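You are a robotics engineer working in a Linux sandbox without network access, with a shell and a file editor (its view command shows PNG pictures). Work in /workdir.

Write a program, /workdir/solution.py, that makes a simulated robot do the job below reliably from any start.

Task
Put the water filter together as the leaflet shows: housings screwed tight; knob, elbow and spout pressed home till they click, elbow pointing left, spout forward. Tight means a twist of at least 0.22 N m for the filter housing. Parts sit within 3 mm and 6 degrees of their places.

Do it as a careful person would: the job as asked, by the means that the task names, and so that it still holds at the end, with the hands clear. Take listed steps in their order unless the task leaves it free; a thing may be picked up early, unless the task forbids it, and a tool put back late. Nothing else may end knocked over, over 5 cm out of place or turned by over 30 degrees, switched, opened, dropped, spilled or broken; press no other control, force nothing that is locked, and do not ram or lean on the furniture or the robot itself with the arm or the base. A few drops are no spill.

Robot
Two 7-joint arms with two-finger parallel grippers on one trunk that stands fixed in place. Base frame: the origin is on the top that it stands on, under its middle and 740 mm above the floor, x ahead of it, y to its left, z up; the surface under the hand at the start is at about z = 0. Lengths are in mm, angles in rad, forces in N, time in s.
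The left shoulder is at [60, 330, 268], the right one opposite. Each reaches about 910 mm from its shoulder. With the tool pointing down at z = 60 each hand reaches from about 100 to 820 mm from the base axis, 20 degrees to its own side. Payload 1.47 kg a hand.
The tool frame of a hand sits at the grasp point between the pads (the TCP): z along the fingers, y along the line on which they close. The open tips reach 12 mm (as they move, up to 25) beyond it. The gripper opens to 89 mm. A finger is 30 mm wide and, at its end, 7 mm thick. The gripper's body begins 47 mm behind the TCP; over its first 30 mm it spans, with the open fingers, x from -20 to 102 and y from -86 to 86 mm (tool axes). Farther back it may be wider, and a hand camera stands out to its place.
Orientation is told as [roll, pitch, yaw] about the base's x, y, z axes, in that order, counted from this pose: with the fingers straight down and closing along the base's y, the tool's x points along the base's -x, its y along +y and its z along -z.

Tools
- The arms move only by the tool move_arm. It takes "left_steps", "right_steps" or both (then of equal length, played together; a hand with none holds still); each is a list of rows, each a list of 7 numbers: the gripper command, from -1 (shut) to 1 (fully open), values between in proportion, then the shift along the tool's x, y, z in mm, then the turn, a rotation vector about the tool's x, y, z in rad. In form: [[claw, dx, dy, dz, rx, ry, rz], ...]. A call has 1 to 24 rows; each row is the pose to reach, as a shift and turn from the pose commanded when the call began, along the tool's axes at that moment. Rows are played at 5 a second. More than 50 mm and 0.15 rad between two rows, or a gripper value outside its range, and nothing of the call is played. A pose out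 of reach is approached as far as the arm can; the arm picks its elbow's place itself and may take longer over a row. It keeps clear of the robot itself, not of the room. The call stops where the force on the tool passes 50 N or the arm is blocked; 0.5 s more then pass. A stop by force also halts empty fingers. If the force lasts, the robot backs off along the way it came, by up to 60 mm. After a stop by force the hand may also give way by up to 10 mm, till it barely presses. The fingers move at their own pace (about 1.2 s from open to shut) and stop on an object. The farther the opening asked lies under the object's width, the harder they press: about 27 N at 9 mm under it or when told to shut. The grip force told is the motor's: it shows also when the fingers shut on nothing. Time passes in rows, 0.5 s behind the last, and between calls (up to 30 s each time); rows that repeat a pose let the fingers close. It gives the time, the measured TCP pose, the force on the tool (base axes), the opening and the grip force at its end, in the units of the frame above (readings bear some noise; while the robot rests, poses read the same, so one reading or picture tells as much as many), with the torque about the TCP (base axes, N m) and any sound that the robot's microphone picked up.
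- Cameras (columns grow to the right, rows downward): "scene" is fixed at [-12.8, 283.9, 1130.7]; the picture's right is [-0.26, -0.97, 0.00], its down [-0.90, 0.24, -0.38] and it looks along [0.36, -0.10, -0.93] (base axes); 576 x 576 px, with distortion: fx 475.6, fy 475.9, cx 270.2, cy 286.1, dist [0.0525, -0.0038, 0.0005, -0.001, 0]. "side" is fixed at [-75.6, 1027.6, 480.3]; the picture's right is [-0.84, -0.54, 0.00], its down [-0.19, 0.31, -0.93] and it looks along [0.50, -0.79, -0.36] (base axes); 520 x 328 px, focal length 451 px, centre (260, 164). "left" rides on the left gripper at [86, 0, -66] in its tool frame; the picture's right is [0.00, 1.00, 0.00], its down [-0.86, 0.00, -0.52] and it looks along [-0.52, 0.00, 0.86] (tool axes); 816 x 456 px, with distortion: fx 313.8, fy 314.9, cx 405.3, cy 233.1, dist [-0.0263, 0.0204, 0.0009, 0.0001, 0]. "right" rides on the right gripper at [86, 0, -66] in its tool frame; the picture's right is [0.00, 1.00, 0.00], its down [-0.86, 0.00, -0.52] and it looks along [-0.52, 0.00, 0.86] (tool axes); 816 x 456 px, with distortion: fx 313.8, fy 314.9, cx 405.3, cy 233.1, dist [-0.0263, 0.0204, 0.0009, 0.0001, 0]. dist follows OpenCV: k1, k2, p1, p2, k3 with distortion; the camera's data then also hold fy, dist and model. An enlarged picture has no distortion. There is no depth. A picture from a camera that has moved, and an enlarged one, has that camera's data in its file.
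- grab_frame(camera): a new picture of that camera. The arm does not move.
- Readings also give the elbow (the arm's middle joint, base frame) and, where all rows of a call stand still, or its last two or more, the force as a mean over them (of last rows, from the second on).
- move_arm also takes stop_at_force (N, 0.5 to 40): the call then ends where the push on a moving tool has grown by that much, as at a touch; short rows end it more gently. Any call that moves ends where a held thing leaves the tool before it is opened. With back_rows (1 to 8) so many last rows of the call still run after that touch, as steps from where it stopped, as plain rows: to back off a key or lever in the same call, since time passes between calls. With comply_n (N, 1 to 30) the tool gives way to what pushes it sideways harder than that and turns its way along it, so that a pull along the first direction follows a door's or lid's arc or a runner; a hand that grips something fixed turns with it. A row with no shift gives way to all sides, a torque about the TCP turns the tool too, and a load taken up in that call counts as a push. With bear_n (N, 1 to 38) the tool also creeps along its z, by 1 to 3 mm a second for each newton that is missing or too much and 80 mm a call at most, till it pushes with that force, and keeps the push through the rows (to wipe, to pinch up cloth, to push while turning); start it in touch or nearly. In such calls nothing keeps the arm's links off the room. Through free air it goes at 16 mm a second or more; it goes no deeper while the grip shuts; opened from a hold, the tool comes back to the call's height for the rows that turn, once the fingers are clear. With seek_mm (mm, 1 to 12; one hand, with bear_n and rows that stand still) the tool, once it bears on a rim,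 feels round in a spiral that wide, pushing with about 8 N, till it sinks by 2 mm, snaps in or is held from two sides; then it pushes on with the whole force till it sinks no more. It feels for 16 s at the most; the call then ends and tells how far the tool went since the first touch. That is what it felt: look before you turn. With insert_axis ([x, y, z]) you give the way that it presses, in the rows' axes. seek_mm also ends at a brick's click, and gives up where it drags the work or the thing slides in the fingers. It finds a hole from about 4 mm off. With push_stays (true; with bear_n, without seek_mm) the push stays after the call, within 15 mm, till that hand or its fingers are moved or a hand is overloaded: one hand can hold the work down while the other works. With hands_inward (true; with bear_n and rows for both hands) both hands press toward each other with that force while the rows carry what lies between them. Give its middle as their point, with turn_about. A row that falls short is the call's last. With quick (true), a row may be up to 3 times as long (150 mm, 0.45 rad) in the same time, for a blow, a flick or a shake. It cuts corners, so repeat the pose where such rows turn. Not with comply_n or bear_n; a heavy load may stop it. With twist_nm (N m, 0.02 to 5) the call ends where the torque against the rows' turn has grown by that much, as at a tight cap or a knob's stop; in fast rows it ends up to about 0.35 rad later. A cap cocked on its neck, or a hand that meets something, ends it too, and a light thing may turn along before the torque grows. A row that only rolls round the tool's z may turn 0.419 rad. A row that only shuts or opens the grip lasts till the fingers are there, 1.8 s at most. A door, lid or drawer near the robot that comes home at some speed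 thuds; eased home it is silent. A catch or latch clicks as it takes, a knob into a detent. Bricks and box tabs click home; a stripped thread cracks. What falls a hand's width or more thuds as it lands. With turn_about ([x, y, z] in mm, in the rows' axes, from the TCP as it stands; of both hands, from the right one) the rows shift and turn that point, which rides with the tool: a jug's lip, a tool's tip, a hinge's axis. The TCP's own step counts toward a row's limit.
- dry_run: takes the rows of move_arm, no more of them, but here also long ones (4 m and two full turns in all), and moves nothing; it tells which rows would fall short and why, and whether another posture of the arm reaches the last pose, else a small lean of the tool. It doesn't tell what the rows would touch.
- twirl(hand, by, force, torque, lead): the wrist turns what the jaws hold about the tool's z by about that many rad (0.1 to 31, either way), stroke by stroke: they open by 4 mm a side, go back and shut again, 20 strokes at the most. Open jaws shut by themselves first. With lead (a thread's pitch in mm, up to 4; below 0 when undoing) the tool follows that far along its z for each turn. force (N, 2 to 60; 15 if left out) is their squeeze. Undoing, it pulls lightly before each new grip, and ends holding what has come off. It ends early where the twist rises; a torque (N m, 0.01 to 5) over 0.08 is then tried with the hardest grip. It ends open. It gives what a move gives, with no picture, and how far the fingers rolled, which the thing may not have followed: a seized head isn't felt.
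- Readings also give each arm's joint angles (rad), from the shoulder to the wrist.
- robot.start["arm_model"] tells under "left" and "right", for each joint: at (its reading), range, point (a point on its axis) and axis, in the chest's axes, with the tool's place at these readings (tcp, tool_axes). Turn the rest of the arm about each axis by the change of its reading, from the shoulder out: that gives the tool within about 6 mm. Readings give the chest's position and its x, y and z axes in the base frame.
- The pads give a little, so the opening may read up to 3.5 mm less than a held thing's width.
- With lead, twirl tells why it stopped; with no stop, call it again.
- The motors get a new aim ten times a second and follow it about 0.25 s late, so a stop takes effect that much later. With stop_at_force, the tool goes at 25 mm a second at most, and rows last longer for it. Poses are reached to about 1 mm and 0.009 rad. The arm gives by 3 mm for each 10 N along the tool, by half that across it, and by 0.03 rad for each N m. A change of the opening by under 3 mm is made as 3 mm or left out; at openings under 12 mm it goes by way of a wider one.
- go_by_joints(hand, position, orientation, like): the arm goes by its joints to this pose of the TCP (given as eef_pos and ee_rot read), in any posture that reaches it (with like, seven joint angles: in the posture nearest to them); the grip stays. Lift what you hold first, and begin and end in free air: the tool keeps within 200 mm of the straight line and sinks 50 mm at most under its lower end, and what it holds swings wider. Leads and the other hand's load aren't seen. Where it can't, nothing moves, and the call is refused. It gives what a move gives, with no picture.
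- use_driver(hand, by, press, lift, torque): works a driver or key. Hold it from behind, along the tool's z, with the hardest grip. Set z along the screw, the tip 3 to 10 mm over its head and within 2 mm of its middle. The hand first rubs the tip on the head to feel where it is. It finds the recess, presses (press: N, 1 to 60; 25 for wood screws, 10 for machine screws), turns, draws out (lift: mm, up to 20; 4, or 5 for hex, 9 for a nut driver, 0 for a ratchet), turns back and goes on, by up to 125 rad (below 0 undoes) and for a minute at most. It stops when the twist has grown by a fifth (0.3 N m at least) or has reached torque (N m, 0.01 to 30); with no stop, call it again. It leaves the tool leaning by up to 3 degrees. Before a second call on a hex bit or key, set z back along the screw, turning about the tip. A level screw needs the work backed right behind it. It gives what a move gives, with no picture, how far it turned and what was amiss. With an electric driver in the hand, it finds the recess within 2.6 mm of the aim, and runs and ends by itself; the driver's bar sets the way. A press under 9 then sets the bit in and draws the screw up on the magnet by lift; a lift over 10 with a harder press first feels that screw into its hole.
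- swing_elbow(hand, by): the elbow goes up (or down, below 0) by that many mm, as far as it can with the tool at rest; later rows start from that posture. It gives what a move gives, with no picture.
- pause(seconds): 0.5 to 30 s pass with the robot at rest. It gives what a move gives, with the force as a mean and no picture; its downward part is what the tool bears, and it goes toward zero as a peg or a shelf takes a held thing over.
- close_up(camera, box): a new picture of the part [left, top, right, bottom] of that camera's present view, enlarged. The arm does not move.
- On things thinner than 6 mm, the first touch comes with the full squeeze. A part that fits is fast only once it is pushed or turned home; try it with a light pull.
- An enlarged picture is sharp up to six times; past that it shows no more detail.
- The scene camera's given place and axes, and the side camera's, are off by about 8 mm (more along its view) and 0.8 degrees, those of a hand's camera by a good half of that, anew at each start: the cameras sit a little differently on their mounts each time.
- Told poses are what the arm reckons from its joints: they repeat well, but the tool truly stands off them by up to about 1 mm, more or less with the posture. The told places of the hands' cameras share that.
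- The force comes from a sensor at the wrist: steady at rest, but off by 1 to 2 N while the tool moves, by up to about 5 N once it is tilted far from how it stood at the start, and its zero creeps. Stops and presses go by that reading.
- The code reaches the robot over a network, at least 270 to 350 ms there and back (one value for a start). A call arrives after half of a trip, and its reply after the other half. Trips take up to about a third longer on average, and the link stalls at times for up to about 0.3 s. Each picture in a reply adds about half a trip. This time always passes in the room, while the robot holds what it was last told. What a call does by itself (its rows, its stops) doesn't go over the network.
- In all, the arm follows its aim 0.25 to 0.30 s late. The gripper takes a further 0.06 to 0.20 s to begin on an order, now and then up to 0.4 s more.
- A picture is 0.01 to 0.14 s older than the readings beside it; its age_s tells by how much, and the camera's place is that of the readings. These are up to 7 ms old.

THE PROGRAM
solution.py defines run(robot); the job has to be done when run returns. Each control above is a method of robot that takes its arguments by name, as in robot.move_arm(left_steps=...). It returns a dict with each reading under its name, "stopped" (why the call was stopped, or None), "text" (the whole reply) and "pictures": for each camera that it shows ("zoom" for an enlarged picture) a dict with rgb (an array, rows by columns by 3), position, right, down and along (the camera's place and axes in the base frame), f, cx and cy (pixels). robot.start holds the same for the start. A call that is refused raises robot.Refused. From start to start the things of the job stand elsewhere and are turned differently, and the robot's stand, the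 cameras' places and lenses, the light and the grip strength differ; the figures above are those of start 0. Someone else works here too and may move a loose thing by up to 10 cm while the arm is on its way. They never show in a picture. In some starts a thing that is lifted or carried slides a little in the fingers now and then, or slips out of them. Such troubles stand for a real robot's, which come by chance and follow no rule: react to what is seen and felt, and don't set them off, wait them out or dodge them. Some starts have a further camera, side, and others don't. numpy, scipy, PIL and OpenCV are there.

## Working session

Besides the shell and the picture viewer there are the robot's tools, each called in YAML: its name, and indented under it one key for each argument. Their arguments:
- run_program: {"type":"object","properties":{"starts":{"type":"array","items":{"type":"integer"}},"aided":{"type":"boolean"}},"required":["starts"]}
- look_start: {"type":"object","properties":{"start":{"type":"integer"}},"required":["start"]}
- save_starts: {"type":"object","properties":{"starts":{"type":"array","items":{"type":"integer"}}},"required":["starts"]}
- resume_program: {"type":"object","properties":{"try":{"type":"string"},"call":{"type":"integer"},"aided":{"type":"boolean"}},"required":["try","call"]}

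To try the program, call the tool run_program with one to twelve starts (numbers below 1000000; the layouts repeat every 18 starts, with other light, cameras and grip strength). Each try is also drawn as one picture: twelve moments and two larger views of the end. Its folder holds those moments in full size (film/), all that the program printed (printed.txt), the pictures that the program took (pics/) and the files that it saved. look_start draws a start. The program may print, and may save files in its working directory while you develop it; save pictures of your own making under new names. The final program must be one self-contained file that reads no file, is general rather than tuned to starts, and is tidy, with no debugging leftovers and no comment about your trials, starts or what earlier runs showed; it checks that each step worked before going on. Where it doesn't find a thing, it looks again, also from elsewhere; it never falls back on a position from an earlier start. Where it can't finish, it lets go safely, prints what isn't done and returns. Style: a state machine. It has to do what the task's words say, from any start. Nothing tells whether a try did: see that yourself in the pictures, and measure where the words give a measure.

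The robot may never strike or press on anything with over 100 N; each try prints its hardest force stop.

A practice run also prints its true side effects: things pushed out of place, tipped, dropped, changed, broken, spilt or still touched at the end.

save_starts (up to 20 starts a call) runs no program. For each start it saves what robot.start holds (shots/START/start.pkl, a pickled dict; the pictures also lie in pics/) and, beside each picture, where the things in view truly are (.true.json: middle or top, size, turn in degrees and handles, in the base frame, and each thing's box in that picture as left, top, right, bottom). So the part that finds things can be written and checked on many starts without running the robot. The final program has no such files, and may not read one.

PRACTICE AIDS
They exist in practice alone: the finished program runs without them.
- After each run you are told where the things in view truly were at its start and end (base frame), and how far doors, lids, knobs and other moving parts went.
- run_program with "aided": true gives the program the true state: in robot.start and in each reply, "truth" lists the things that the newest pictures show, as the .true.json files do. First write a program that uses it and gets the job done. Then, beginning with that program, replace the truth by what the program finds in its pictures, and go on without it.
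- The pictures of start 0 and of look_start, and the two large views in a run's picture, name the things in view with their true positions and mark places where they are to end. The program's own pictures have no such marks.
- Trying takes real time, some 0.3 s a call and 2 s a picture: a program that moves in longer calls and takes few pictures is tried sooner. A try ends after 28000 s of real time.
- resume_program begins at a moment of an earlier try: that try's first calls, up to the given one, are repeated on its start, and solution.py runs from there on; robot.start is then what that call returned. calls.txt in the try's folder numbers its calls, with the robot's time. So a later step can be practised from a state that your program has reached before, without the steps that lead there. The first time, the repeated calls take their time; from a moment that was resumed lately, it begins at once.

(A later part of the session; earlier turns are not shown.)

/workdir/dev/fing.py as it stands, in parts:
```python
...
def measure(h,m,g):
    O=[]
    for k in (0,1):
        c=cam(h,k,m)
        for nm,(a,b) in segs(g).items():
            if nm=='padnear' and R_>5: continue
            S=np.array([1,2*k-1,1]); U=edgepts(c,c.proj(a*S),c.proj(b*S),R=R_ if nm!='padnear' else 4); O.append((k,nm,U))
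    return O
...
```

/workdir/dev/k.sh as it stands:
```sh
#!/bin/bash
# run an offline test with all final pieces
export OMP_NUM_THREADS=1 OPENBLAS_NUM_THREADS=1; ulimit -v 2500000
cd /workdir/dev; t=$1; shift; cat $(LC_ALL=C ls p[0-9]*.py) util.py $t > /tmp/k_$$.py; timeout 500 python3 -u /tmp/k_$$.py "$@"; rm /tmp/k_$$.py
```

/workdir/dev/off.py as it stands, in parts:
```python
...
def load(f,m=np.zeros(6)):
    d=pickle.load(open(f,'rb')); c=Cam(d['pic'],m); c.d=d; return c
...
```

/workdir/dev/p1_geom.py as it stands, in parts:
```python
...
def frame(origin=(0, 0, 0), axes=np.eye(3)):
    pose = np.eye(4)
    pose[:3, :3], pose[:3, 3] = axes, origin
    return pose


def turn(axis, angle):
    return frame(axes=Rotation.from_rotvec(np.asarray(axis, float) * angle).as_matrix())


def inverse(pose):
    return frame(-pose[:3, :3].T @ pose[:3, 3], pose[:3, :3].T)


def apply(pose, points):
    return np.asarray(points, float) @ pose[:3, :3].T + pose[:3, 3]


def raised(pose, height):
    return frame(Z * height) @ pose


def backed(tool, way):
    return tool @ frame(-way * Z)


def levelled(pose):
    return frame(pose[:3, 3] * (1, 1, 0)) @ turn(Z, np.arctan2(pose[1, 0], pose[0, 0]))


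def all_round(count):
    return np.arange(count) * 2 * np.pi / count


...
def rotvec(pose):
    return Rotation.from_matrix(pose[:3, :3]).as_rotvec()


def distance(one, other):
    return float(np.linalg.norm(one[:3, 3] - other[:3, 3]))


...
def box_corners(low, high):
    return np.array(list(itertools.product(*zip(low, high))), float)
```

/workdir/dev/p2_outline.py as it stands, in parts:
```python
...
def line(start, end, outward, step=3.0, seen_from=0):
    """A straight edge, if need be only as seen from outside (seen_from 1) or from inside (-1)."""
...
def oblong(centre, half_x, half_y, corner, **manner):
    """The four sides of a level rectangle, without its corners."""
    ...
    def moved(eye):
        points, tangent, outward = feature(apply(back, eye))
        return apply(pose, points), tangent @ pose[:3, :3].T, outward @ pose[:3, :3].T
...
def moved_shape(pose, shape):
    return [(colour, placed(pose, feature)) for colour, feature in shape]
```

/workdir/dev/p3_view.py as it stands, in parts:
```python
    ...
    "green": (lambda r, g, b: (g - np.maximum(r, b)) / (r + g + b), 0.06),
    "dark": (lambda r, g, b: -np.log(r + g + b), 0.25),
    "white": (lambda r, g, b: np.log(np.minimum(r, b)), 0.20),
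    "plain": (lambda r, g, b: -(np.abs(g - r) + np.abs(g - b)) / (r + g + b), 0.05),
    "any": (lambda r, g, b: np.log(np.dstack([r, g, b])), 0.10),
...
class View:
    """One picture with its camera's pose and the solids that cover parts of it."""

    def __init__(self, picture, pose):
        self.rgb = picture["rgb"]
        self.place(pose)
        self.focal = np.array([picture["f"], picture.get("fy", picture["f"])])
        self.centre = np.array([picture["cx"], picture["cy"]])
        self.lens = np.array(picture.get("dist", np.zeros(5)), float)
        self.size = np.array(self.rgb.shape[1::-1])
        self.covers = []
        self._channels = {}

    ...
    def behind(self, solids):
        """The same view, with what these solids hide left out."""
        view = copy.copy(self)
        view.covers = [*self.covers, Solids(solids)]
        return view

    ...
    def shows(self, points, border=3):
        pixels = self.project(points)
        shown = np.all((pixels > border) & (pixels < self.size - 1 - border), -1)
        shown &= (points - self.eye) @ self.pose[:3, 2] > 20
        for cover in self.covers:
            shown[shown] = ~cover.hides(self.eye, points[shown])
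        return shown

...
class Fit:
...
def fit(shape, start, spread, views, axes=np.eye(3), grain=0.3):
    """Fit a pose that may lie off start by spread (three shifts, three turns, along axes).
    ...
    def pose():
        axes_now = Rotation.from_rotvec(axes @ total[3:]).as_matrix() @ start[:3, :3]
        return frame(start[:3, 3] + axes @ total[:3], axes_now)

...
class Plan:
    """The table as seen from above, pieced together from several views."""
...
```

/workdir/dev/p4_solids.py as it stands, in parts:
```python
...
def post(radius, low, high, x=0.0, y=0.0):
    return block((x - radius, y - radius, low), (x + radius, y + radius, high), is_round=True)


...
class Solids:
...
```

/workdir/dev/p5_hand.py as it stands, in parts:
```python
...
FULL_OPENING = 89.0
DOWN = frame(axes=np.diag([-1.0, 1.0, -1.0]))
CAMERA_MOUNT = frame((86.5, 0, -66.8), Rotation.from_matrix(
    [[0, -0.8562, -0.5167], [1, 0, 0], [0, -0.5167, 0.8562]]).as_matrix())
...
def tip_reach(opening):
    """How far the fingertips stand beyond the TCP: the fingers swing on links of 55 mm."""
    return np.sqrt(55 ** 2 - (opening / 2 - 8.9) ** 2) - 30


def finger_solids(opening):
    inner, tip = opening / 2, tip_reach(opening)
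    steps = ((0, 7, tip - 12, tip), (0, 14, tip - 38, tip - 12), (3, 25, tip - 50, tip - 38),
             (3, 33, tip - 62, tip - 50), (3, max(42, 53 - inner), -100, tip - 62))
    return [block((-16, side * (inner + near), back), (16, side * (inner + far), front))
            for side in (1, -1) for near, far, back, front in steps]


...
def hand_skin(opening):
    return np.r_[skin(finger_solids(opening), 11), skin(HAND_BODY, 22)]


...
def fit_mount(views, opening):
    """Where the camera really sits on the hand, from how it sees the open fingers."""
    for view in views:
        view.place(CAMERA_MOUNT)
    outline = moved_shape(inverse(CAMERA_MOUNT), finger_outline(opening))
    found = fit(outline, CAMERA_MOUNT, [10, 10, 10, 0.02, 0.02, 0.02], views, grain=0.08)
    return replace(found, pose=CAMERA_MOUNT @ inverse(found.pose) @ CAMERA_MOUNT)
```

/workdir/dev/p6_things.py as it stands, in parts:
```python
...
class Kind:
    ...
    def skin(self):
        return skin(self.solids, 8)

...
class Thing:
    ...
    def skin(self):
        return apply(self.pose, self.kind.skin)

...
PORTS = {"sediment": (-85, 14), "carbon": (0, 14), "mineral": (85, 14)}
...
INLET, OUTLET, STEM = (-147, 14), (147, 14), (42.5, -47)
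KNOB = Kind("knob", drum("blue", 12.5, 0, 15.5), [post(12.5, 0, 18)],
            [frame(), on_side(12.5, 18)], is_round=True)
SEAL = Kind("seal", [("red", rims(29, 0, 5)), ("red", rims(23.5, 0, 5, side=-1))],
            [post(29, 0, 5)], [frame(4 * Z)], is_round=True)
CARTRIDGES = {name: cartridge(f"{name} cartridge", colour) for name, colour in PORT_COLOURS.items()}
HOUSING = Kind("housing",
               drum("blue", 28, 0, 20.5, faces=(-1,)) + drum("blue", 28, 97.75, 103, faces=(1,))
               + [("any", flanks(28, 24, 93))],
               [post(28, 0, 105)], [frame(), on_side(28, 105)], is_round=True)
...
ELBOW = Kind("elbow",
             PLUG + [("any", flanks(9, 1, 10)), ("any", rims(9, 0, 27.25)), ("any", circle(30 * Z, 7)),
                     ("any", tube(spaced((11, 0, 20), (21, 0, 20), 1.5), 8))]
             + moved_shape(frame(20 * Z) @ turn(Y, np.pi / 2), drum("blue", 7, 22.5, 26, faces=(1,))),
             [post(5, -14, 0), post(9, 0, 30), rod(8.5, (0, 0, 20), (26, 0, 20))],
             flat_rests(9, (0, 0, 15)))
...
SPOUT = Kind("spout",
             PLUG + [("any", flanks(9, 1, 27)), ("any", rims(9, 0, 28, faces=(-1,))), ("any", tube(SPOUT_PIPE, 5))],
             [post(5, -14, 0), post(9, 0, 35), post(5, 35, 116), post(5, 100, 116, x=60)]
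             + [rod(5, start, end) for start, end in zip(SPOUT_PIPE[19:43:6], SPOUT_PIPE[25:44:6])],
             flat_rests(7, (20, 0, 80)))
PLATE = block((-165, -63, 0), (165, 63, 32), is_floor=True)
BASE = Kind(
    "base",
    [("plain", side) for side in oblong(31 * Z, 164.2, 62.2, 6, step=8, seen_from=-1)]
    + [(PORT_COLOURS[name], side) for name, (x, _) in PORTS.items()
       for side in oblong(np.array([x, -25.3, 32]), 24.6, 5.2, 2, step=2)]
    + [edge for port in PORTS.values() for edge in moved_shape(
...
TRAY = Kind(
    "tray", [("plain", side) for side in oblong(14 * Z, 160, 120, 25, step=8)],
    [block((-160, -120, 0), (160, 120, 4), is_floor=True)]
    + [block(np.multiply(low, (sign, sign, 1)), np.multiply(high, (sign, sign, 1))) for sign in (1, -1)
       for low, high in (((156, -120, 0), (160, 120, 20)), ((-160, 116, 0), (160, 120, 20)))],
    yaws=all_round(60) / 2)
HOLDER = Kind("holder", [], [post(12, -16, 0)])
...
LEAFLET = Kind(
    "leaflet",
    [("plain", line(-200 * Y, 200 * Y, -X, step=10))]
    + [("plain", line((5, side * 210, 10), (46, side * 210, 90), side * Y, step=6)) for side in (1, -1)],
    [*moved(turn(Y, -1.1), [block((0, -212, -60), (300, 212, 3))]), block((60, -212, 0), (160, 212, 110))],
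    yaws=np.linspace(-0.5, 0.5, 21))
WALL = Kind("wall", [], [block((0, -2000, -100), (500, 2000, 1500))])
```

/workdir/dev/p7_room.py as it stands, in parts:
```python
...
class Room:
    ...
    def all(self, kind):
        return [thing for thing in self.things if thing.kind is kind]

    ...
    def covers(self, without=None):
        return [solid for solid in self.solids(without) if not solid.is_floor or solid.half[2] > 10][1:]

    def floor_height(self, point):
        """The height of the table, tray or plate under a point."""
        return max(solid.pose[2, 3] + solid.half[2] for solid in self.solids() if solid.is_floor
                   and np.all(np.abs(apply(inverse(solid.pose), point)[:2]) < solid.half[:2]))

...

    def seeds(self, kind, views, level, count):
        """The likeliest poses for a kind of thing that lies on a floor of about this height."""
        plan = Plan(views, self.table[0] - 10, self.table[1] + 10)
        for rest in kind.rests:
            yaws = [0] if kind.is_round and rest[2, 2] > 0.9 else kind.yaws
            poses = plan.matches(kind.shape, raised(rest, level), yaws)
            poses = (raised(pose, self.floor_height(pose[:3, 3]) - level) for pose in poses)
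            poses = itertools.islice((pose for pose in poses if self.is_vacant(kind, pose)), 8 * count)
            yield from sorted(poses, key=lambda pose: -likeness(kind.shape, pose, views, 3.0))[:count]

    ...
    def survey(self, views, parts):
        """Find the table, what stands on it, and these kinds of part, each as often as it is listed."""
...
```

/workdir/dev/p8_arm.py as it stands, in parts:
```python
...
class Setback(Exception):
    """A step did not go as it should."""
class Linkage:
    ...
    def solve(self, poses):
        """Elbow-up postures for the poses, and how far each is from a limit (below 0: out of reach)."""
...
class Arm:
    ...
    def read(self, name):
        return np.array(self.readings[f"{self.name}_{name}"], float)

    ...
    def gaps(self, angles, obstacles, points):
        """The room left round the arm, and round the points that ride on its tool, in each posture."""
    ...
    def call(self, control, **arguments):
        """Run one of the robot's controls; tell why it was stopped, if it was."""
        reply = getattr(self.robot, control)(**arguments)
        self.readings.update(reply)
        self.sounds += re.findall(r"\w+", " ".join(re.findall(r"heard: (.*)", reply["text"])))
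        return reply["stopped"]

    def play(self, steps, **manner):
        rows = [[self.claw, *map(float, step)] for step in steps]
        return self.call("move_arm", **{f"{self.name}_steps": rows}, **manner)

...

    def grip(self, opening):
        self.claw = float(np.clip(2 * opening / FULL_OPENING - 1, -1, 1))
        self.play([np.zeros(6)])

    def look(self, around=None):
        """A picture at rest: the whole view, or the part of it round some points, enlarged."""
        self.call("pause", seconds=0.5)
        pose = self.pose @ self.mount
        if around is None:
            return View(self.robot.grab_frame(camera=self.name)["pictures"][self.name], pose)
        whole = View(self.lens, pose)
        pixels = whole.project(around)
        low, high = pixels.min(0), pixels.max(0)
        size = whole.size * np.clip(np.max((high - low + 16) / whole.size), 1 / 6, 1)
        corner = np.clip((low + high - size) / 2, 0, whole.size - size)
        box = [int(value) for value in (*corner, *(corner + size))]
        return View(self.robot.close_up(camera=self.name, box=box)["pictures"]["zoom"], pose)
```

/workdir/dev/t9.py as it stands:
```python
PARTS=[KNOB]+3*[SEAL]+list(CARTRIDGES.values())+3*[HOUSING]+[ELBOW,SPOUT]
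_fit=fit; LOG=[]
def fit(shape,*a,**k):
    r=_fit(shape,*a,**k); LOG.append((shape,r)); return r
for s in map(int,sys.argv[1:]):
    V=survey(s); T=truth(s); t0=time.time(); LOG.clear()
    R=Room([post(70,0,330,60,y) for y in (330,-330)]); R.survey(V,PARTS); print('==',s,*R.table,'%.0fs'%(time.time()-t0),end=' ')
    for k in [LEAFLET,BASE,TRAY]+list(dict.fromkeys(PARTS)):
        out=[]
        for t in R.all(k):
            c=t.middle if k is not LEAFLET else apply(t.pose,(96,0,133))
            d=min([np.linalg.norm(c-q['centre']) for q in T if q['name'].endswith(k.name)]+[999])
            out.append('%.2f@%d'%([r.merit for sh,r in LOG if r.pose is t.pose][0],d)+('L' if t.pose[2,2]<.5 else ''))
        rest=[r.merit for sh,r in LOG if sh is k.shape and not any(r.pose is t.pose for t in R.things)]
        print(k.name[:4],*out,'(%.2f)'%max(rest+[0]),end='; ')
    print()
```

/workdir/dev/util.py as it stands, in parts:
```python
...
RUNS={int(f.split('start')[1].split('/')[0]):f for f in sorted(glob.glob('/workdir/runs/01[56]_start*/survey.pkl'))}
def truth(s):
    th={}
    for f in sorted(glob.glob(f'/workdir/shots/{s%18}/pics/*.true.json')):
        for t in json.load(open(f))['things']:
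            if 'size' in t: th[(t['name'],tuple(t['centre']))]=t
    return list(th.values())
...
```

```bash
cd /workdir; python3 - <<'E'
p='dev/p6_things.py'; s=open(p).read()
s=s.replace('''    "tray", [("plain", side) for side in oblong(14 * Z, 160, 120, 25, step=8)],''','''    "tray",
    [("plain", side) for side in oblong(0 * Z, 159, 119, 25, step=8, seen_from=1)
     + oblong(12 * Z, 160, 120, 25, step=8, seen_from=-1)],''')
s=s.replace("(160, 120, 20)","(160, 120, 12)")
s=s.replace('''[("plain", line(-200 * Y''','''[("not green", line(-200 * Y''').replace('''[("plain", line((5, side''','''[("not green", line((5, side''')
open(p,'w').write(s)
p='dev/p3_view.py'; s=open(p).read()
s=s.replace('''    "dark": (''','''    "not green": (lambda r, g, b: (np.maximum(r, b) - g) / (r + g + b), 0.05),
    "dark": (''').replace('''    "white": (lambda r, g, b: np.log(np.minimum(r, b)), 0.20),
''','')
open(p,'w').write(s)
E
(dev/k.sh t9.py 0 1 2 3 5 6 7 8 > /tmp/a.txt 2>&1 &  dev/k.sh t9.py 9 10 11 13 15 16 17 > /tmp/b.txt 2>&1; wait); cat /tmp/a.txt /tmp/b.txt | sed 's/seal.*hous/hous/; s/\[.*\]//'
```

```text
== 0  18s leaf 0.72@3 (0.69); base 0.66@1 (0.28); tray 0.79@1 0.73@3 (0.48); knob 0.54@2 (0.47); hous 0.50@1L 0.50@0 0.47@0 (0.45); elbo 0.55@1 (0.38); spou 0.63@0 (0.43); 
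== 1  18s leaf 0.75@0 (0.53); base 0.74@1 (0.44); tray 0.92@683 0.71@2 (0.51); knob 0.80@1 (0.70); hous 0.64@1 0.63@8L 0.63@0 (0.19); elbo 0.45@1 (0.38); spou 0.76@1 (0.35); 
== 2  18s leaf 0.56@999 (0.54); base 0.80@1 (0.39); tray 0.90@3 0.82@1 (0.49); knob 0.66@1 (0.58); hous 0.71@3L 0.58@0 0.47@1 (0.47); elbo 0.55@1 (0.43); spou 0.68@2 (0.41); 
== 3  18s leaf 0.53@2 (0.44); base 0.65@1 (0.38); tray 0.76@4 0.68@2 (0.47); knob 0.69@3 (0.51); hous 0.59@1 0.50@1L 0.50@1 (0.40); elbo 0.60@1 (0.38); spou 0.69@0 (0.42); 
== 5  22s leaf 0.72@932 (0.61); base 0.61@1 (0.31); tray 0.92@1 0.79@617 (0.53); knob 0.48@2 (0.41); hous 0.51@3 0.42@3 (0.63); elbo 0.37@5 (0.47); spou 0.67@2 (0.35); 
== 6  18s leaf 0.72@931 (0.63); base 0.71@1 (0.34); tray 0.82@1 0.69@4 (0.44); knob 0.65@0 (0.46); hous 0.60@1 0.55@3L 0.51@0 (0.25); elbo 0.57@2 (0.49); spou 0.64@3 (0.40); 
== 7  18s leaf 0.64@913 (0.63); base 0.67@1 (0.41); tray 0.79@1 0.76@4 (0.44); knob 0.38@292 (0.29); hous 0.60@1 0.54@2 0.54@1L (0.32); elbo 0.58@1 (0.36); spou 0.62@3 (0.40); 
== 8  18s leaf 0.58@2 (0.49); base 0.72@1 (0.36); tray 0.87@4 0.57@2 (0.48); knob 0.83@0 (0.63); hous 0.57@1 0.56@1 0.55@2 (0.19); elbo 0.52@0 (0.43); spou 0.66@3 (0.37); 
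== 9  18s leaf 0.77@858 (0.68); base 0.76@1 (0.39); tray 0.86@2 0.64@3 (0.44); knob 0.81@1 (0.55); hous 0.54@1 0.50@1 0.50@0 (0.50); elbo 0.61@1 (0.39); spou 0.66@2 (0.45); 
== 10  19s leaf 0.68@1 (0.59); base 0.77@1 (0.40); tray 0.91@2 0.78@624 (0.57); knob 0.38@165 (0.34); hous 0.66@1 0.63@1 0.53@2L (0.23); elbo 0.53@3 (0.40); spou 0.67@1 (0.45); 
== 11  18s leaf 0.66@1 (0.56); base 0.74@1 (0.40); tray 0.73@2 0.72@608 (0.59); knob 0.67@2 (0.65); hous 0.57@2 0.50@3 0.41@3L (0.24); elbo 0.46@2 (0.38); spou 0.56@2 (0.38); 
== 13  22s leaf 0.73@946 (0.73); base 0.75@1 (0.36); tray 0.95@1 0.84@3 (0.53); knob 0.64@1 (0.55); hous 0.62@1 0.59@2 (0.61); elbo 0.51@1 (0.45); spou 0.70@2 (0.34); 
== 15  17s leaf 0.71@946 (0.68); base 0.71@0 (0.41); tray 0.85@594 0.73@0 (0.48); knob 0.55@4L (0.26); hous 0.55@2 0.52@2L 0.52@1 (0.23); elbo 0.43@1 (0.38); spou 0.75@0 (0.30); 
== 16  18s leaf 0.68@999 (0.61); base 0.83@2 (0.43); tray 0.87@1 0.80@4 (0.45); knob 0.73@1 (0.58); hous 0.57@1 0.57@2 0.55@2L (0.25); elbo 0.59@1 (0.41); spou 0.65@3 (0.43); 
== 17  18s leaf 0.72@2 (0.62); base 0.74@1 (0.37); tray 0.79@1 0.63@3 (0.48); knob 0.79@1 (0.55); hous 0.55@1 0.51@3L 0.50@1 (0.29); elbo 0.59@3 (0.41); spou 0.69@3 (0.48); 
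```

```bash
cd /workdir; python3 - <<'E'
p='dev/p6_things.py'; s=open(p).read()
s=s.replace('"not green"','"plain"')
open(p,'w').write(s)
p='dev/p3_view.py'; s=open(p).read()
s=s.replace('''    "not green": (lambda r, g, b: (np.maximum(r, b) - g) / (r + g + b), 0.05),
''','')
open(p,'w').write(s)
p='dev/p7_room.py'; s=open(p).read()
s=s.replace('''        plan = Plan(views, self.table[0] - 10, self.table[1] + 10)
''','''        low, high = self.table
        plan = Plan(views, (high[0] - 330, low[1]) if kind is LEAFLET else low - 10, high + 10)
''')
open(p,'w').write(s)
E
cat > dev/p9_plan.py <<'E'


# --------------------------------------------------------------------------------------
# Grips, and choosing where an arm has room for them
# --------------------------------------------------------------------------------------

SPARE = 14.0        # how much wider than a part the fingers open for it
AMPLE = 22.0        # more room than this is worth nothing
STROKE = 1.3        # how far the hand turns a housing at a time


@dataclass
class Grip:
    point: np.ndarray       # where the fingers pinch, in the part's frame
    tool: np.ndarray        # the tool's pose in the part's frame
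    width: float            # the opening while the part is held
    cost: float             # how much more room it must leave than the plainest grip to be chosen

    @property
    def is_straight(self):
        return self.tool[2, 2] < -0.999

    def way_out(self, kind):
        """How far the tool has to back off till the fingertips are clear of the part."""
        points = apply(inverse(self.tool), kind.skin)
        return tip_reach(self.width) - points[np.abs(points[:, 0]) < 25, 2].min() + 12


def grips(point, width, depth, pitches=(0,), shifts=(0,), turns=(0,), aside=0.0, cost=0.0):
    """Grips with the fingertips depth beyond the point, pitched about the line on which they close."""
    return [Grip(np.array(point, float),
                 frame(point) @ turn(Z, yaw) @ turn(Y, pitch) @ DOWN @ frame((shift, aside, depth - tip_reach(width))),
                 width, cost + 10 * abs(pitch) + 0.5 * abs(shift))
            for pitch in pitches for shift in shifts for yaw in turns]


def either_way(*values):
    return [sign * value for value in values for sign in (1, -1)]


BOTH_SIDES, CROSSWISE = (0, np.pi), (np.pi / 2, -np.pi / 2)
GRIPS = {
    KNOB: grips((0, 0, 10), 25, 6, shifts=(0, 8, -8)) + grips((0, 0, 10), 25, 3, either_way(0.3), (0, 7, -7)),
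    SEAL: grips((0, 26, 3), 10.6, 1.8, aside=-2.5) + grips((0, -26, 3), 10.6, 1.8, aside=2.5),
    HOUSING: grips((0, 0, 88), 56, 13) + grips((0, 0, 72), 56, 12, either_way(0.6, 0.8, 1.0, 1.2))
    + grips((0, 0, 85), 56, 12, either_way(1.45)),
    ELBOW: grips((0, 0, 20), 18, 8, turns=BOTH_SIDES) + grips((0, 0, 20), 18, 6, either_way(0.25), turns=BOTH_SIDES),
    SPOUT: grips((0, 0, 120), 10, 12, (0, *either_way(0.25, 0.5)), turns=BOTH_SIDES),
    BASE: grips((*PORTS["carbon"], 41), 45, 6, turns=all_round(12)),
}
for kind_ in CARTRIDGES.values():
    GRIPS[kind_] = grips((0, 0, 72), 38, 13) + grips((0, 0, 62), 38, 6, either_way(0.3, 0.6, 0.8, 1.0, 1.2))


def spins(kind, pose, count=24):
    """The poses in which a part is the same as in this one."""
    return [pose @ turn(Z, angle) for angle in all_round(count if kind.is_round else 1)]


def best_place(arm, kind, grip, places, obstacles, sights, stroke=0.0):
    """Of the part's places, the one where the arm has the best room and view with this grip, and its merit."""
    places = [place for place in places
              if (place @ grip.tool)[2, 2] < -0.05 and abs((place @ grip.tool)[2, 1]) < 0.14]
    if not places:
        return -np.inf, None
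    tools = [place @ grip.tool for place in places]
    paths = np.array([[tool, raised(backed(tool, grip.way_out(kind)), 0), raised(tool, 70), raised(tool, 160),
                       *(tool @ turn(Z, share * stroke) for share in (0.33, 0.67, 1) if stroke)] for tool in tools])
    angles, leeway = arm.linkage.solve(paths)
    angles, leeway = angles.reshape(len(paths), -1, 7), leeway.reshape(len(paths), -1).min(1)
    best = -np.inf, None
    for place, path, postures, spare in zip(places, paths, angles, leeway):
        if spare > 0.1 and np.ptp(postures, axis=0).max() < 2:
            gap = arm.gaps(postures, obstacles, hand_skin(grip.width + SPARE)).min()
            view = View(arm.lens, path[2] @ arm.mount, [obstacles])
            merit = min(gap, AMPLE) + 4 * min(spare, 0.6) + 8 * view.shows(sights, 20).mean() - grip.cost
            if gap > 1.5 and merit > best[0]:
                best = merit, place
    return best
E
cat > dev/pa_job.py <<'E'


# --------------------------------------------------------------------------------------
# The job
# --------------------------------------------------------------------------------------


class State(enum.Enum):
    CALIBRATE, SURVEY, MAKE_ROOM, CHOOSE, APPROACH, GRIP, DRAG, CARRY, SET_DOWN, ALIGN = range(10)
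    PRESS, DROP, SLIDE, SCREW, RELEASE, VERIFY, RECOVER, GIVE_UP, PARK, DONE = range(10, 20)


@dataclass
class Step:
    kind: Kind
    seat: np.ndarray        # the part's place in the base's frame
    entry: float            # how far above its seat it first meets the base or what stands on it
    stop: float             # how far above its seat the hand brings it
    fasten: State


STEPS = [
    Step(KNOB, frame((*STEM, 36)), 10, 0, State.PRESS),
    *(Step(SEAL, frame((*port, 32)), 30, 13, State.DROP) for port in PORTS.values()),
    *(Step(CARTRIDGES[name], frame((*port, 46)), 16, 0, State.SLIDE) for name, port in PORTS.items()),
    *(Step(HOUSING, frame((*port, 36.5)), 95.5, 0, State.SCREW) for port in PORTS.values()),
    Step(ELBOW, frame((*INLET, 48)) @ turn(Z, np.pi), 14, 0, State.PRESS),
    Step(SPOUT, frame((*OUTLET, 48)) @ turn(Z, -np.pi / 2), 14, 0, State.PRESS),
]

# Where the left hand's camera looks over the table from: x, y, z, yaw, slant; the right one's are mirrored.
STATIONS = [(300, 680, 430, 1.5, 0.3), (300, 600, 430, 1.5, 0.3), (380, 500, 430, 1.5, 0.6),
            (380, 100, 430, 1.0, 0.3), (440, 300, 430, 0.0, 0.6), (380, 200, 430, -1.0, 0.3)]
FURTHER_STATIONS = [(240, 520, 380, 0.5, 0.3), (420, 600, 380, 0.0, 0.5), (420, 400, 400, -0.3, 0.0),
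                    (280, 150, 380, -0.5, 0.3), (400, 40, 400, -0.4, 0.5)]


def with_part(assembly, step):
    """The filter once a step is done."""
    shape = moved_shape(step.seat, step.kind.shape) if step.kind is not SEAL else []
    return Kind("filter", assembly.shape + shape, assembly.solids + moved(step.seat, step.kind.solids), yaws=BASE.yaws)


class Job:
    MOST_SETBACKS = 8       # in one step
    TIGHT = 0.45            # N m

    def __init__(self, robot):
        readings = dict(robot.start)
        self.robot = robot
        self.arms = [Arm(robot, name, readings) for name in ("left", "right")]
        cameras = [picture["position"] for name, picture in readings["pictures"].items() if name in ("scene", "side")]
        self.room = Room([post(70, 0, 330, *arm.linkage.shoulder[:2]) for arm in self.arms]
                         + [post(60, z - 60, z + 60, x, y) for x, y, z in cameras])
        self.steps = list(STEPS)
        self.setbacks = 0
        self.arm = self.arms[0]     # the arm at work
        self.part = self.grip = None
        self.held = None            # the held part's pose in the tool's frame
        self.rest = None            # how the held part is to be set down; None if it goes to its seat

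    def run(self):
        state = State.CALIBRATE
        while state is not State.DONE:
            try:
                state = getattr(self, "on_" + state.name.lower())()
            except (Setback, self.robot.Refused) as setback:
                print(f"{state.name.lower()}: {setback}")
                state = {State.GIVE_UP: State.PARK, State.PARK: State.DONE}.get(state, State.RECOVER)
                self.setbacks += 1

    # ---- What is known ----

    @property
    def step(self):
        return self.steps[0]

    @property
    def seat(self):
        return self.room.base.pose @ self.step.seat

    def offset_from_seat(self, pose):
        """How far a part stands beside its seat, and how far above it."""
        x, y, z = apply(inverse(self.seat), pose[:3, 3])
        return np.hypot(x, y), z

    def height_left(self):
        return self.offset_from_seat(self.arm.pose @ self.held)[1]

    def obstacles(self, arm, solids):
        return Solids(solids + [solid for other in self.arms if other is not arm for solid in other.solids()])

    def riding_points(self, arm):
        points = hand_skin(round(arm.opening))
        return np.r_[points, apply(self.held, self.part.kind.skin)] if self.holds(arm) else points

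    def holds(self, arm):
        return arm is self.arm and self.held is not None

    def pick_place(self, arm, part, grip):
        obstacles = self.obstacles(arm, self.room.solids(without=part))
        return best_place(arm, part.kind, grip, spins(part.kind, part.pose), obstacles, part.skin[::5])

    def seat_place(self, arm, grip, step, base):
        """The best way to bring a part to its seat. The fingers may touch the fittings that take it."""
        if step.fasten is State.SCREW and not grip.is_straight:
            return -np.inf, None
        seat = raised(base.pose @ step.seat, step.stop)
        solids = [solid for solid in base.solids if np.linalg.norm((solid.pose - seat)[:2, 3]) > 3]
        obstacles = self.obstacles(arm, self.room.solids(without=self.room.base) + solids)
        sights = apply(base.pose, [(x, y, 33) for x in np.linspace(-160, 160, 9) for y in (-60, -25, 60)])
        return best_place(arm, step.kind, grip, spins(step.kind, seat), obstacles, sights,
                          STROKE if step.fasten is State.SCREW else 0.0)

    def rest_place(self, arm, grip, rest):
        """The best way to set the part down on a free spot."""
        kind, solids = self.part.kind, self.room.solids(without=self.part)
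        spots = self.room.free_spots(self.part, arm.linkage.shoulder)
        places = [frame(spot) @ turn(Z, yaw) @ place for spot in spots for yaw in all_round(12)
                  for place in spins(kind, rest, 1 if rest[2, 2] > 0.9 else 2)]
        return best_place(arm, kind, grip, places, self.obstacles(arm, solids), self.part.skin[:1])

    # ---- Moving and looking ----

    def travel(self, arm, goal):
        solids = self.room.solids(without=self.part if self.holds(arm) else None)
        arm.travel(goal, self.obstacles(arm, solids), self.riding_points(arm))
        self.check_hold()

    def go(self, goal, **manner):
        if stopped := self.arm.go(goal, **manner):
            raise Setback(stopped)
        self.check_hold()

    def lower(self, goal, force, step):
        """Go toward the goal till the tool meets something; tell whether it did."""
        touched = self.arm.go(goal, step, stop_at_force=force)
        self.check_hold()
        return bool(touched)

    def check_hold(self):
        if self.held is not None and abs(self.arm.opening - self.grip.width) > 4:
            raise Setback(f"the {self.part.kind.name} is not in the fingers")

    def park(self, arm):
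        goal = frame(arm.linkage.shoulder * (1, 1, 0) + 400 * Z) @ turn(Z, 0.9 * arm.side) @ frame(300 * X)
        if distance(arm.pose, goal) > 10:
            self.travel(arm, goal @ turn(Z, np.pi) @ DOWN)

    def go_to_station(self, arm, x, y, z, yaw, slant):
        self.travel(arm, frame((x, y * arm.side, z)) @ turn(Z, yaw * arm.side + np.pi) @ turn(Y, slant) @ DOWN
                    @ frame(-CAMERA_MOUNT[:3, 3]))

    def look_past_part(self, arm):
        view = arm.look()
        return view.behind(moved(arm.pose @ self.held, self.part.kind.solids)) if self.holds(arm) else view

    def find_again(self, thing, views, spread, least=0.33):
        """Refine a thing's pose from close views."""
        views = [view.behind(self.room.covers(without=thing)) for view in views]
        found = fit(thing.kind.shape, thing.pose, spread, views)
        if found.merit < least:
            raise Setback(f"the {thing.kind.name} is not where it was")
        thing.pose = found.pose

    def find_base(self, views):
        base = self.room.base
        for spread in ((10, 10, 2, 0.01, 0.01, 0.05), (3, 3, 2, 0.01, 0.01, 0.02)):
            base.pose = levelled(base.pose)
            self.find_again(base, [view.behind(base.solids) for view in views], spread, least=0.25)

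    def measure_hold(self):
        """See how the part sits in the fingers."""
        kind, pinch = self.part.kind, frame(self.grip.point)
        view = self.arm.look(apply(self.arm.pose @ self.held, kind.skin))
        start = self.arm.pose @ self.held @ pinch
        spread = (4, 1.5, 8, 0.03, 0.15, 0 if kind.is_round else 0.08)
        found = fit(moved_shape(inverse(pinch), kind.shape), start, spread, [view], start[:3, :3])
        if found.merit > 0.3:
            self.held = inverse(self.arm.pose) @ found.pose @ inverse(pinch)

    def insert(self, height):
        """Lower the part to this height above its seat, feeling for the hole if it catches on the rim."""
        def is_in():
            return self.height_left() < height + 2.5

        for margin, step in ((10, 4), (0, 1.5)):
            way = self.height_left() - height - margin
            if way > 1 and self.lower(raised(self.arm.pose, -way), 5, step):
                break
        if not is_in():
            self.measure_hold()
        if not is_in():
            self.arm.play(np.zeros((2, 6)), bear_n=9, seek_mm=4, insert_axis=(-self.arm.pose[2, :3]).tolist())
            self.lower(raised(self.arm.pose, min(height - self.height_left(), 0)), 6, 1.5)
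        if not is_in():
            raise Setback(f"the {self.part.kind.name} does not go in")

    # ---- The states ----

    def on_calibrate(self):
        """Take both arms out of the way, and see how their cameras sit on the hands."""
        for arm in sorted(self.arms, key=lambda arm: -arm.pose[2, 3]):
            self.park(arm)
        for arm in self.arms:
            arm.set_opening(FULL_OPENING)
            views = []
            for station in STATIONS[-2:]:
                self.go_to_station(arm, *station)
                views += [arm.look(apply(arm.pose, box_corners((-16, 44 * side, -25), (16, 59 * side, 13))))
                          for side in (1, -1)]
            found = fit_mount(views, arm.opening)
            if found.merit > 0.5:
                arm.mount = found.pose
            self.park(arm)
        return State.SURVEY

    def on_survey(self):
        """Look over the whole table for the filter and the parts that it still lacks."""
        parts = [step.kind for step in self.steps[self.held is not None:]]
        views = []
        for stations in (STATIONS, FURTHER_STATIONS):
            for arm in sorted(self.arms, key=lambda arm: arm is not self.arm):
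                for station in stations:
                    self.go_to_station(arm, *station)
                    views.append(self.look_past_part(arm))
                self.park(arm)
            self.room.survey(views, parts)
            if self.room.base and all(len(self.room.all(kind)) == parts.count(kind) for kind in parts):
                break
        if not self.room.base:
            raise Setback("the base is not to be seen")
        return State.CARRY if self.held is not None else State.MAKE_ROOM

    def on_make_room(self):
        return State.CHOOSE

    def on_choose(self):
        """Choose the part, the arm and the grip: straight to the seat if it can be, else to a free spot first."""
        kind, base = self.step.kind, self.room.base
        if not self.room.all(kind):
            raise Setback(f"no {kind.name} is to be seen")
        for rests in ([None], kind.rests[:1], kind.rests[1:]):
            best = -np.inf, None
            for grip in sorted(GRIPS[kind], key=lambda grip: grip.cost):
                if best[0] > 2 * (AMPLE + 6 - grip.cost):
                    break
                for arm, self.part, rest in itertools.product(self.arms, self.room.all(kind), rests):
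                    merit, place = self.pick_place(arm, self.part, grip)
                    if place is not None:
                        merit += (self.seat_place(arm, grip, self.step, base) if rest is None
                                  else self.rest_place(arm, grip, rest))[0]
                    if merit > best[0]:
                        best = merit, (arm, self.part, grip, place, rest)
            if best[1]:
                arm, self.part, self.grip, self.part.pose, self.rest = best[1]
                if arm is not self.arm:
                    self.park(self.arm)
                self.arm = arm
                return State.APPROACH
        raise Setback(f"there is no room to take the {kind.name}")

    def on_approach(self):
        """Come down to the part in two stages, finding it anew at each."""
        part, arm = self.part, self.arm
        way_out = self.grip.way_out(part.kind)
        arm.set_opening(self.grip.width + SPARE)
        near = backed(part.pose @ self.grip.tool, way_out)
        self.travel(arm, raised(near, max(60, 190 - near[2, 3])))
        views = [arm.look(box_corners(part.skin.min(0) - 15, part.skin.max(0) + 15))]
        self.find_again(part, views, (10, 10, 3, 0.03, 0.03, 0.15 * (not part.kind.is_round or part.pose[2, 2] < 0.9)))
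        self.go(backed(part.pose @ self.grip.tool, way_out))
        views.append(arm.look(part.skin))
        self.find_again(part, views, (4, 4, 3, 0.03, 0.03, 0.1 * (not part.kind.is_round or part.pose[2, 2] < 0.9)))
        return State.GRIP

    def on_grip(self):
        arm, goal = self.arm, self.part.pose @ self.grip.tool
        self.go(backed(goal, self.grip.way_out(self.part.kind) - 6))
        if self.lower(goal, 6, 4):
            if distance(arm.pose, goal) > 3:
                raise Setback(f"the fingers met something on the way to the {self.part.kind.name}")
            self.go(raised(arm.pose, 1))
        arm.set_opening(0)
        self.held = inverse(self.grip.tool)
        self.check_hold()
        self.room.things.remove(self.part)
        self.go(raised(arm.pose, 20), step=8)
        self.go(raised(arm.pose, 50))
        return State.CARRY

    def on_carry(self):
        """Bring the part high over its seat, or over a free spot."""
        if self.rest is not None:
            return State.SET_DOWN
        place = self.seat_place(self.arm, self.grip, self.step, self.room.base)[1]
        if place is None:
            raise Setback(f"there is no room to fit the {self.part.kind.name}")
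        self.spin = inverse(raised(self.seat, self.step.stop)) @ place
        self.travel(self.arm, self.over_seat(self.step.entry + 55))
        return State.ALIGN

    def over_seat(self, height):
        return self.seat @ frame(height * Z) @ self.spin @ inverse(self.held)

    def on_set_down(self):
        place = self.rest_place(self.arm, self.grip, self.rest)[1]
        if place is None:
            raise Setback(f"there is no free spot for the {self.part.kind.name}")
        self.travel(self.arm, raised(place, 70) @ inverse(self.held))
        self.measure_hold()
        self.go(raised(place, 12) @ inverse(self.held))
        self.lower(raised(self.arm.pose, -25), 4, 1.5)
        self.part.pose = place
        self.room.things.append(self.part)
        self.let_go()
        return State.CHOOSE

    def on_align(self):
        """Find the base and the part in the fingers, from high up and again just over the seat."""
        views = []
        for height in (12, 4):
            views.append(self.look_past_part(self.arm))
            self.find_base(views)
            self.measure_hold()
            self.go(self.over_seat(self.step.entry + height))
        return self.step.fasten

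    def on_press(self):
        """Press the knob, elbow or spout home till it clicks."""
        self.insert(3)
        self.arm.sounds.clear()
        for force in (16, 24, 32):
            self.lower(raised(self.arm.pose, -14), force, 1.2)
            if {"snap", "click"} & set(self.arm.sounds):
                return State.RELEASE
        raise Setback(f"the {self.part.kind.name} did not click")

    def on_drop(self):
        """Lower the seal till the inner finger is on the boss, and let it fall round the boss."""
        self.insert(self.step.stop)
        self.arm.set_opening(self.grip.width + 4.5)
        self.held = None
        return State.RELEASE

    def on_slide(self):
        """Lower the cartridge down its spigot till it stands on the boss."""
        self.insert(2)
        if not self.lower(raised(self.arm.pose, -10), 4, 1.2):
            raise Setback("the cartridge did not meet the boss")
        return State.RELEASE

    def on_screw(self):
        """Turn the housing down its thread stroke by stroke, then tighten it in small steps."""
        arm = self.arm
        self.insert(9)
        self.lower(raised(arm.pose, -8), 4, 1.2)
        start, turned = arm.pose, 0.0
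        while True:
            before = arm.pose
            stopped = arm.play([(0, 0, 0.48 * angle, 0, 0, angle) for angle in np.linspace(0, STROKE, 9)[1:]],
                               bear_n=4, twist_nm=0.1)
            stroke = rotvec(inverse(before) @ arm.pose)[2]
            turned += stroke
            if stopped and stroke < STROKE - 0.3 and self.tighten():
                break
            if turned > 22:
                raise Setback("the housing does not get tight")
            arm.set_opening(self.grip.width + 10)
            arm.go(raised(start, -0.48 * min(turned, 13)))
            arm.set_opening(0)
            self.check_hold()
        return State.RELEASE

    def tighten(self):
        """Turn on in small steps; tell whether the twist has reached the measure."""
        self.arm.call("pause", seconds=0.5)
        for _ in range(14):
            if abs(self.arm.read("torque")[2]) > self.TIGHT:
                return True
            self.arm.play([(0, 0, 0, 0, 0, 0.025)] * 3)
        return False

    def let_go(self):
        if self.held is not None:
            self.held = None
            self.arm.set_opening(self.grip.width + SPARE)
        self.go(backed(self.arm.pose, self.grip.way_out(self.part.kind)), step=12)

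    def on_release(self):
        self.arm.sounds.clear()
        self.let_go()
        self.go(raised(self.arm.pose, 35))
        return State.VERIFY

    def on_verify(self):
        """See that the part sits in its place."""
        part = self.part
        part.pose = self.seat
        view = self.arm.look(box_corners(part.skin.min(0) - 10, part.skin.max(0) + 10))
        self.find_again(part, [view], (2, 2, 6, 0.08, 0.08, 0.15 * (not part.kind.is_round)))
        beside, above = self.offset_from_seat(part.pose)
        if beside > 2.8 or abs(above) > 2.8 or "pop" in self.arm.sounds:
            raise Setback(f"the {part.kind.name} is not in its place")
        base = self.room.base
        base.kind = self.room.assembly = with_part(base.kind, self.steps.pop(0))
        self.setbacks = 0
        return State.CHOOSE if self.steps else State.PARK

    def on_recover(self):
        if self.setbacks > 1:
            return State.GIVE_UP
        if self.held is not None and abs(self.arm.opening - self.grip.width) > 4:
            self.held = None
        self.arm.go(raised(self.arm.pose, max(0, 260 - self.arm.pose[2, 3])))
        return State.SURVEY

    def on_give_up(self):
        print("Not done:", ", ".join(step.kind.name for step in self.steps))
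        return State.DONE

    def on_park(self):
        for arm in self.arms:
            self.park(arm)
        return State.DONE


def run(robot):
    Job(robot).run()
E
python3 - <<'E'
p='/workdir/dev/p8_arm.py'; s=open(p).read()
s=s.replace("def grip(self, opening)","def set_opening(self, opening)")
s=s.replace('''        pose = self.pose @ self.mount
        if around is None:
            return View(self.robot.grab_frame(camera=self.name)["pictures"][self.name], pose)''','''        pose, fingers = self.pose @ self.mount, [Solids(moved(self.pose, finger_solids(self.opening)))]
        if around is None:
            return View(self.robot.grab_frame(camera=self.name)["pictures"][self.name], pose, fingers)''')
s=s.replace('''["pictures"]["zoom"], pose)''','''["pictures"]["zoom"], pose, fingers)''')
open(p,'w').write(s)
p='/workdir/dev/p3_view.py'; s=open(p).read()
s=s.replace("def __init__(self, picture, pose):","def __init__(self, picture, pose, covers=()):").replace("self.covers = []","self.covers = list(covers)")
open(p,'w').write(s)
p='/workdir/dev/p5_hand.py'; s=open(p).read()
s=s.replace("        view.place(CAMERA_MOUNT)\n","        view.place(CAMERA_MOUNT)\n        view.covers.clear()\n")
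open(p,'w').write(s)
p='/workdir/dev/p7_room.py'; s=open(p).read()
s=s.replace('''    def seeds(self''','''    def free_spots(self, part, shoulder, count=8):
        """Spots on a level floor, with room all round and within easy reach, the nearest to the part first."""
        others = Solids([replace(solid, is_floor=False) for solid in self.solids(without=part)
                         if not solid.is_floor or solid.half[2] == PLATE.half[2]])
        low, high = self.table
        spots = [np.array([x, y, self.floor_height((x, y, 0))])
                 for x in np.arange(200, high[0] - 150, 30) for y in np.arange(low[1] + 90, high[1] - 90, 30)
                 if 280 < np.hypot(x - shoulder[0], y - shoulder[1]) < 620]
        spots = [spot for spot in spots if others.gap(spot + np.outer((5, 50, 100), Z), enough=80) > 62]
        spots.sort(key=lambda spot: np.linalg.norm(spot - part.middle))
        chosen = []
        for spot in spots:
            if all(np.linalg.norm(spot - other) > 70 for other in chosen):
                chosen.append(spot)
        return chosen[:count]

    def seeds(self''')
open(p,'w').write(s)
E
cat > dev/tp.py <<'E'
# planner on the true layouts
class Fake: pass
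def layout(s):
    f=Fake(); f.start=pickle.load(open(f'/workdir/shots/{s}/start.pkl','rb')); f.Refused=KeyError; J=Job(f); T=truth(s); R=J.room
    if s in RUNS:
        fn=f'/tmp/room{s}.pkl'; kinds={k.name:k for k in [WALL,LEAFLET,BASE,TRAY,HOLDER]+[st.kind for st in STEPS]}
        if not os.path.exists(fn):
            R.survey(survey(s),[st.kind for st in STEPS]); pickle.dump((R.table,[(t.kind.name,t.pose) for t in R.things]),open(fn,'wb'))
        R.table,th=pickle.load(open(fn,'rb')); R.things=[Thing(kinds[n],p) for n,p in th]
    for a in J.arms:
        g=frame(a.linkage.shoulder*(1,1,0)+400*Z)@turn(Z,.9*a.side)@frame(300*X)@turn(Z,np.pi)@DOWN
        a.readings[a.name+'_joint angles']=a.linkage.solve(g)[0][0]
    J.park=lambda a:None
    return J
if __name__=='__main__':
  for s in map(int,sys.argv[1:]):
    J=layout(s); t0=time.time(); print('==',s,end=' ')
    while J.steps:
        try: J.on_choose()
        except Setback as e: print('\n   !!',e); J.room.base.kind=J.room.assembly=with_part(J.room.base.kind,J.steps.pop(0)); continue
        m,_=J.pick_place(J.arm,J.part,J.grip); d='%s %s c%.0f %.0f/'%(J.part.kind.name[:4],J.arm.name[0],J.grip.cost,m+J.grip.cost)
        if J.rest is not None:
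            m,p=J.rest_place(J.arm,J.grip,J.rest); print(d+'REST%.0f'%(m+J.grip.cost),p[:3,3].round(),end='; '); J.part.pose=p; continue
        print(d+'%.0f'%(J.seat_place(J.arm,J.grip,J.step,J.room.base)[0]+J.grip.cost),end='; ')
        J.room.things.remove(J.part); J.room.base.kind=J.room.assembly=with_part(J.room.base.kind,J.steps.pop(0))
    print('%.0fs'%(time.time()-t0))
E
sed -i 's/p\[0-9\]\*.py/p[0-9a-z]_*.py/' dev/k.sh; rm -f /tmp/room*.pkl
(dev/k.sh tp.py 0 1 2 3 5 6 7 8 > /tmp/a.txt 2>&1 &  dev/k.sh tp.py 9 10 11 13 15 16 17 > /tmp/b.txt 2>&1; wait); cat /tmp/a.txt /tmp/b.txt
```

```text
== 0 knob l c0 20/32; seal l c0 32/32; seal l c0 32/32; 
   !! there is no room to take the seal
sedi l c0 31/32; carb r c3 32/32; mine l c0 30/32; hous l c0 32/32; hous l c0 32/26; hous l c6 22/REST32 [ 260. -233.    4.]; hous l c0 32/26; elbo r c2 22/27; spou r c5 32/26; 7s
== 1 knob r c0 11/32; seal l c0 32/32; seal r c0 32/31; seal r c0 32/32; sedi r c0 32/24; carb r c0 32/30; mine r c0 32/32; hous r c0 32/24; hous r c0 32/25; hous r c8 32/REST32 [ 290. -581.    4.]; hous r c0 32/26; 
   !! there is no room to take the elbow
spou r c0 32/29; 9s
== 2 knob r c0 20/32; seal r c0 32/32; seal r c0 32/32; seal l c0 32/32; sedi r c0 32/32; carb r c0 32/31; mine r c0 32/31; hous r c0 32/32; hous r c0 32/26; 
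   !! there is no room to take the housing
elbo r c0 23/20; spou r c0 32/28; 7s
== 3 knob r c6 27/32; seal r c0 32/32; seal l c0 32/31; seal l c0 31/32; sedi l c0 32/32; carb r c0 31/31; mine r c0 31/32; hous r c0 32/29; hous r c0 31/26; hous r c8 25/REST32 [260. -80.   0.]; hous l c0 32/23; elbo r c2 23/24; 
   !! there is no room to take the spout
9s
== 5 knob r c0 25/32; seal l c0 32/32; seal r c0 32/32; seal r c0 32/32; sedi l c0 32/32; carb r c0 32/31; mine r c0 32/32; hous r c0 32/30; hous r c0 31/26; hous r c8 32/REST32 [ 380. -554.    5.]; hous r c0 32/26; elbo r c2 23/26; spou r c0 32/29; 8s
== 6 knob r c0 19/32; seal r c0 32/30; seal r c0 32/32; seal r c0 32/31; sedi r c0 32/32; carb r c0 32/31; mine r c0 32/31; hous r c0 32/23; hous r c0 32/26; hous r c8 32/REST32 [ 410. -521.    4.]; hous r c0 32/24; 
   !! there is no room to take the elbow
spou r c0 32/29; 9s
== 7 knob l c3 17/30; seal l c0 32/32; seal l c0 32/31; 
   !! there is no room to take the seal
sedi l c0 32/32; carb r c3 32/32; mine l c0 31/32; hous l c0 32/31; hous r c0 32/26; hous l c6 32/REST32 [ 260. -101.    0.]; hous l c0 32/26; elbo r c2 23/26; spou l c5 32/26; 8s
== 8 knob l c3 12/32; seal r c0 32/32; seal l c0 32/32; seal l c0 31/32; sedi l c3 32/32; carb r c0 31/31; mine r c0 31/32; hous r c0 32/32; hous l c0 32/26; hous r c0 31/25; elbo r c0 22/14; spou r c0 32/28; 6s
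== 9 knob l c0 30/32; seal l c0 32/32; seal l c0 32/32; 
   !! there is no room to take the seal
sedi l c0 32/32; carb r c3 30/32; mine l c0 30/32; hous l c0 32/32; hous l c0 32/26; hous l c0 32/25; elbo r c0 19/12; spou r c0 32/29; 7s
== 10 
   !! there is no room to take the knob
seal l c0 32/32; seal l c0 32/32; seal r c0 32/32; sedi l c3 32/32; carb l c0 32/31; mine l c0 32/32; hous r c0 32/13; hous r c0 31/25; hous r c8 24/REST24 [ 470. -431.    0.]; hous r c0 32/26; 
   !! there is no room to take the elbow
spou r c0 32/29; 10s
== 11 knob r c4 15/32; seal l c0 32/32; seal r c0 32/32; seal r c0 32/29; sedi l c0 32/32; carb r c0 25/31; mine r c0 32/32; hous r c0 32/30; hous r c0 24/26; hous r c6 17/REST32 [ 470. -524.    0.]; hous r c0 32/16; elbo r c0 22/18; spou r c5 31/23; 10s
== 13 knob r c0 21/32; seal r c0 32/32; seal r c0 32/32; seal r c0 32/32; sedi r c0 32/32; carb r c0 32/31; mine r c0 32/32; hous r c0 32/26; hous r c0 32/26; hous r c8 32/REST32 [ 410. -524.    5.]; hous r c0 32/24; 
   !! there is no room to take the elbow
spou r c0 32/28; 8s
== 15 
   !! there is no room to take the knob
seal r c0 32/32; seal r c0 32/32; seal r c0 32/32; sedi r c0 32/32; carb r c0 32/31; mine r c0 31/32; hous r c0 32/32; hous r c0 32/26; hous r c10 14/REST32 [ 260. -581.    5.]; hous r c0 32/24; elbo r c0 23/12; spou r c0 32/28; 10s
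== 16 knob l c3 16/32; seal l c0 32/32; seal l c0 31/32; 
   !! there is no room to take the seal
sedi l c0 32/32; carb r c3 32/32; mine l c0 31/32; hous l c0 32/32; hous r c0 32/26; hous l c14 20/REST31 [380.  79.   0.]; hous l c0 32/25; elbo r c0 21/14; spou r c0 32/29; 10s
== 17 knob l c0 12/32; seal l c0 32/32; seal l c0 32/32; 
   !! there is no room to take the seal
sedi l c0 32/32; carb r c0 32/31; mine l c0 30/32; hous l c0 32/32; hous l c0 32/26; hous r c8 28/REST32 [320.  79.   0.]; hous l c0 32/25; elbo r c0 21/12; spou r c0 32/29; 8s
```

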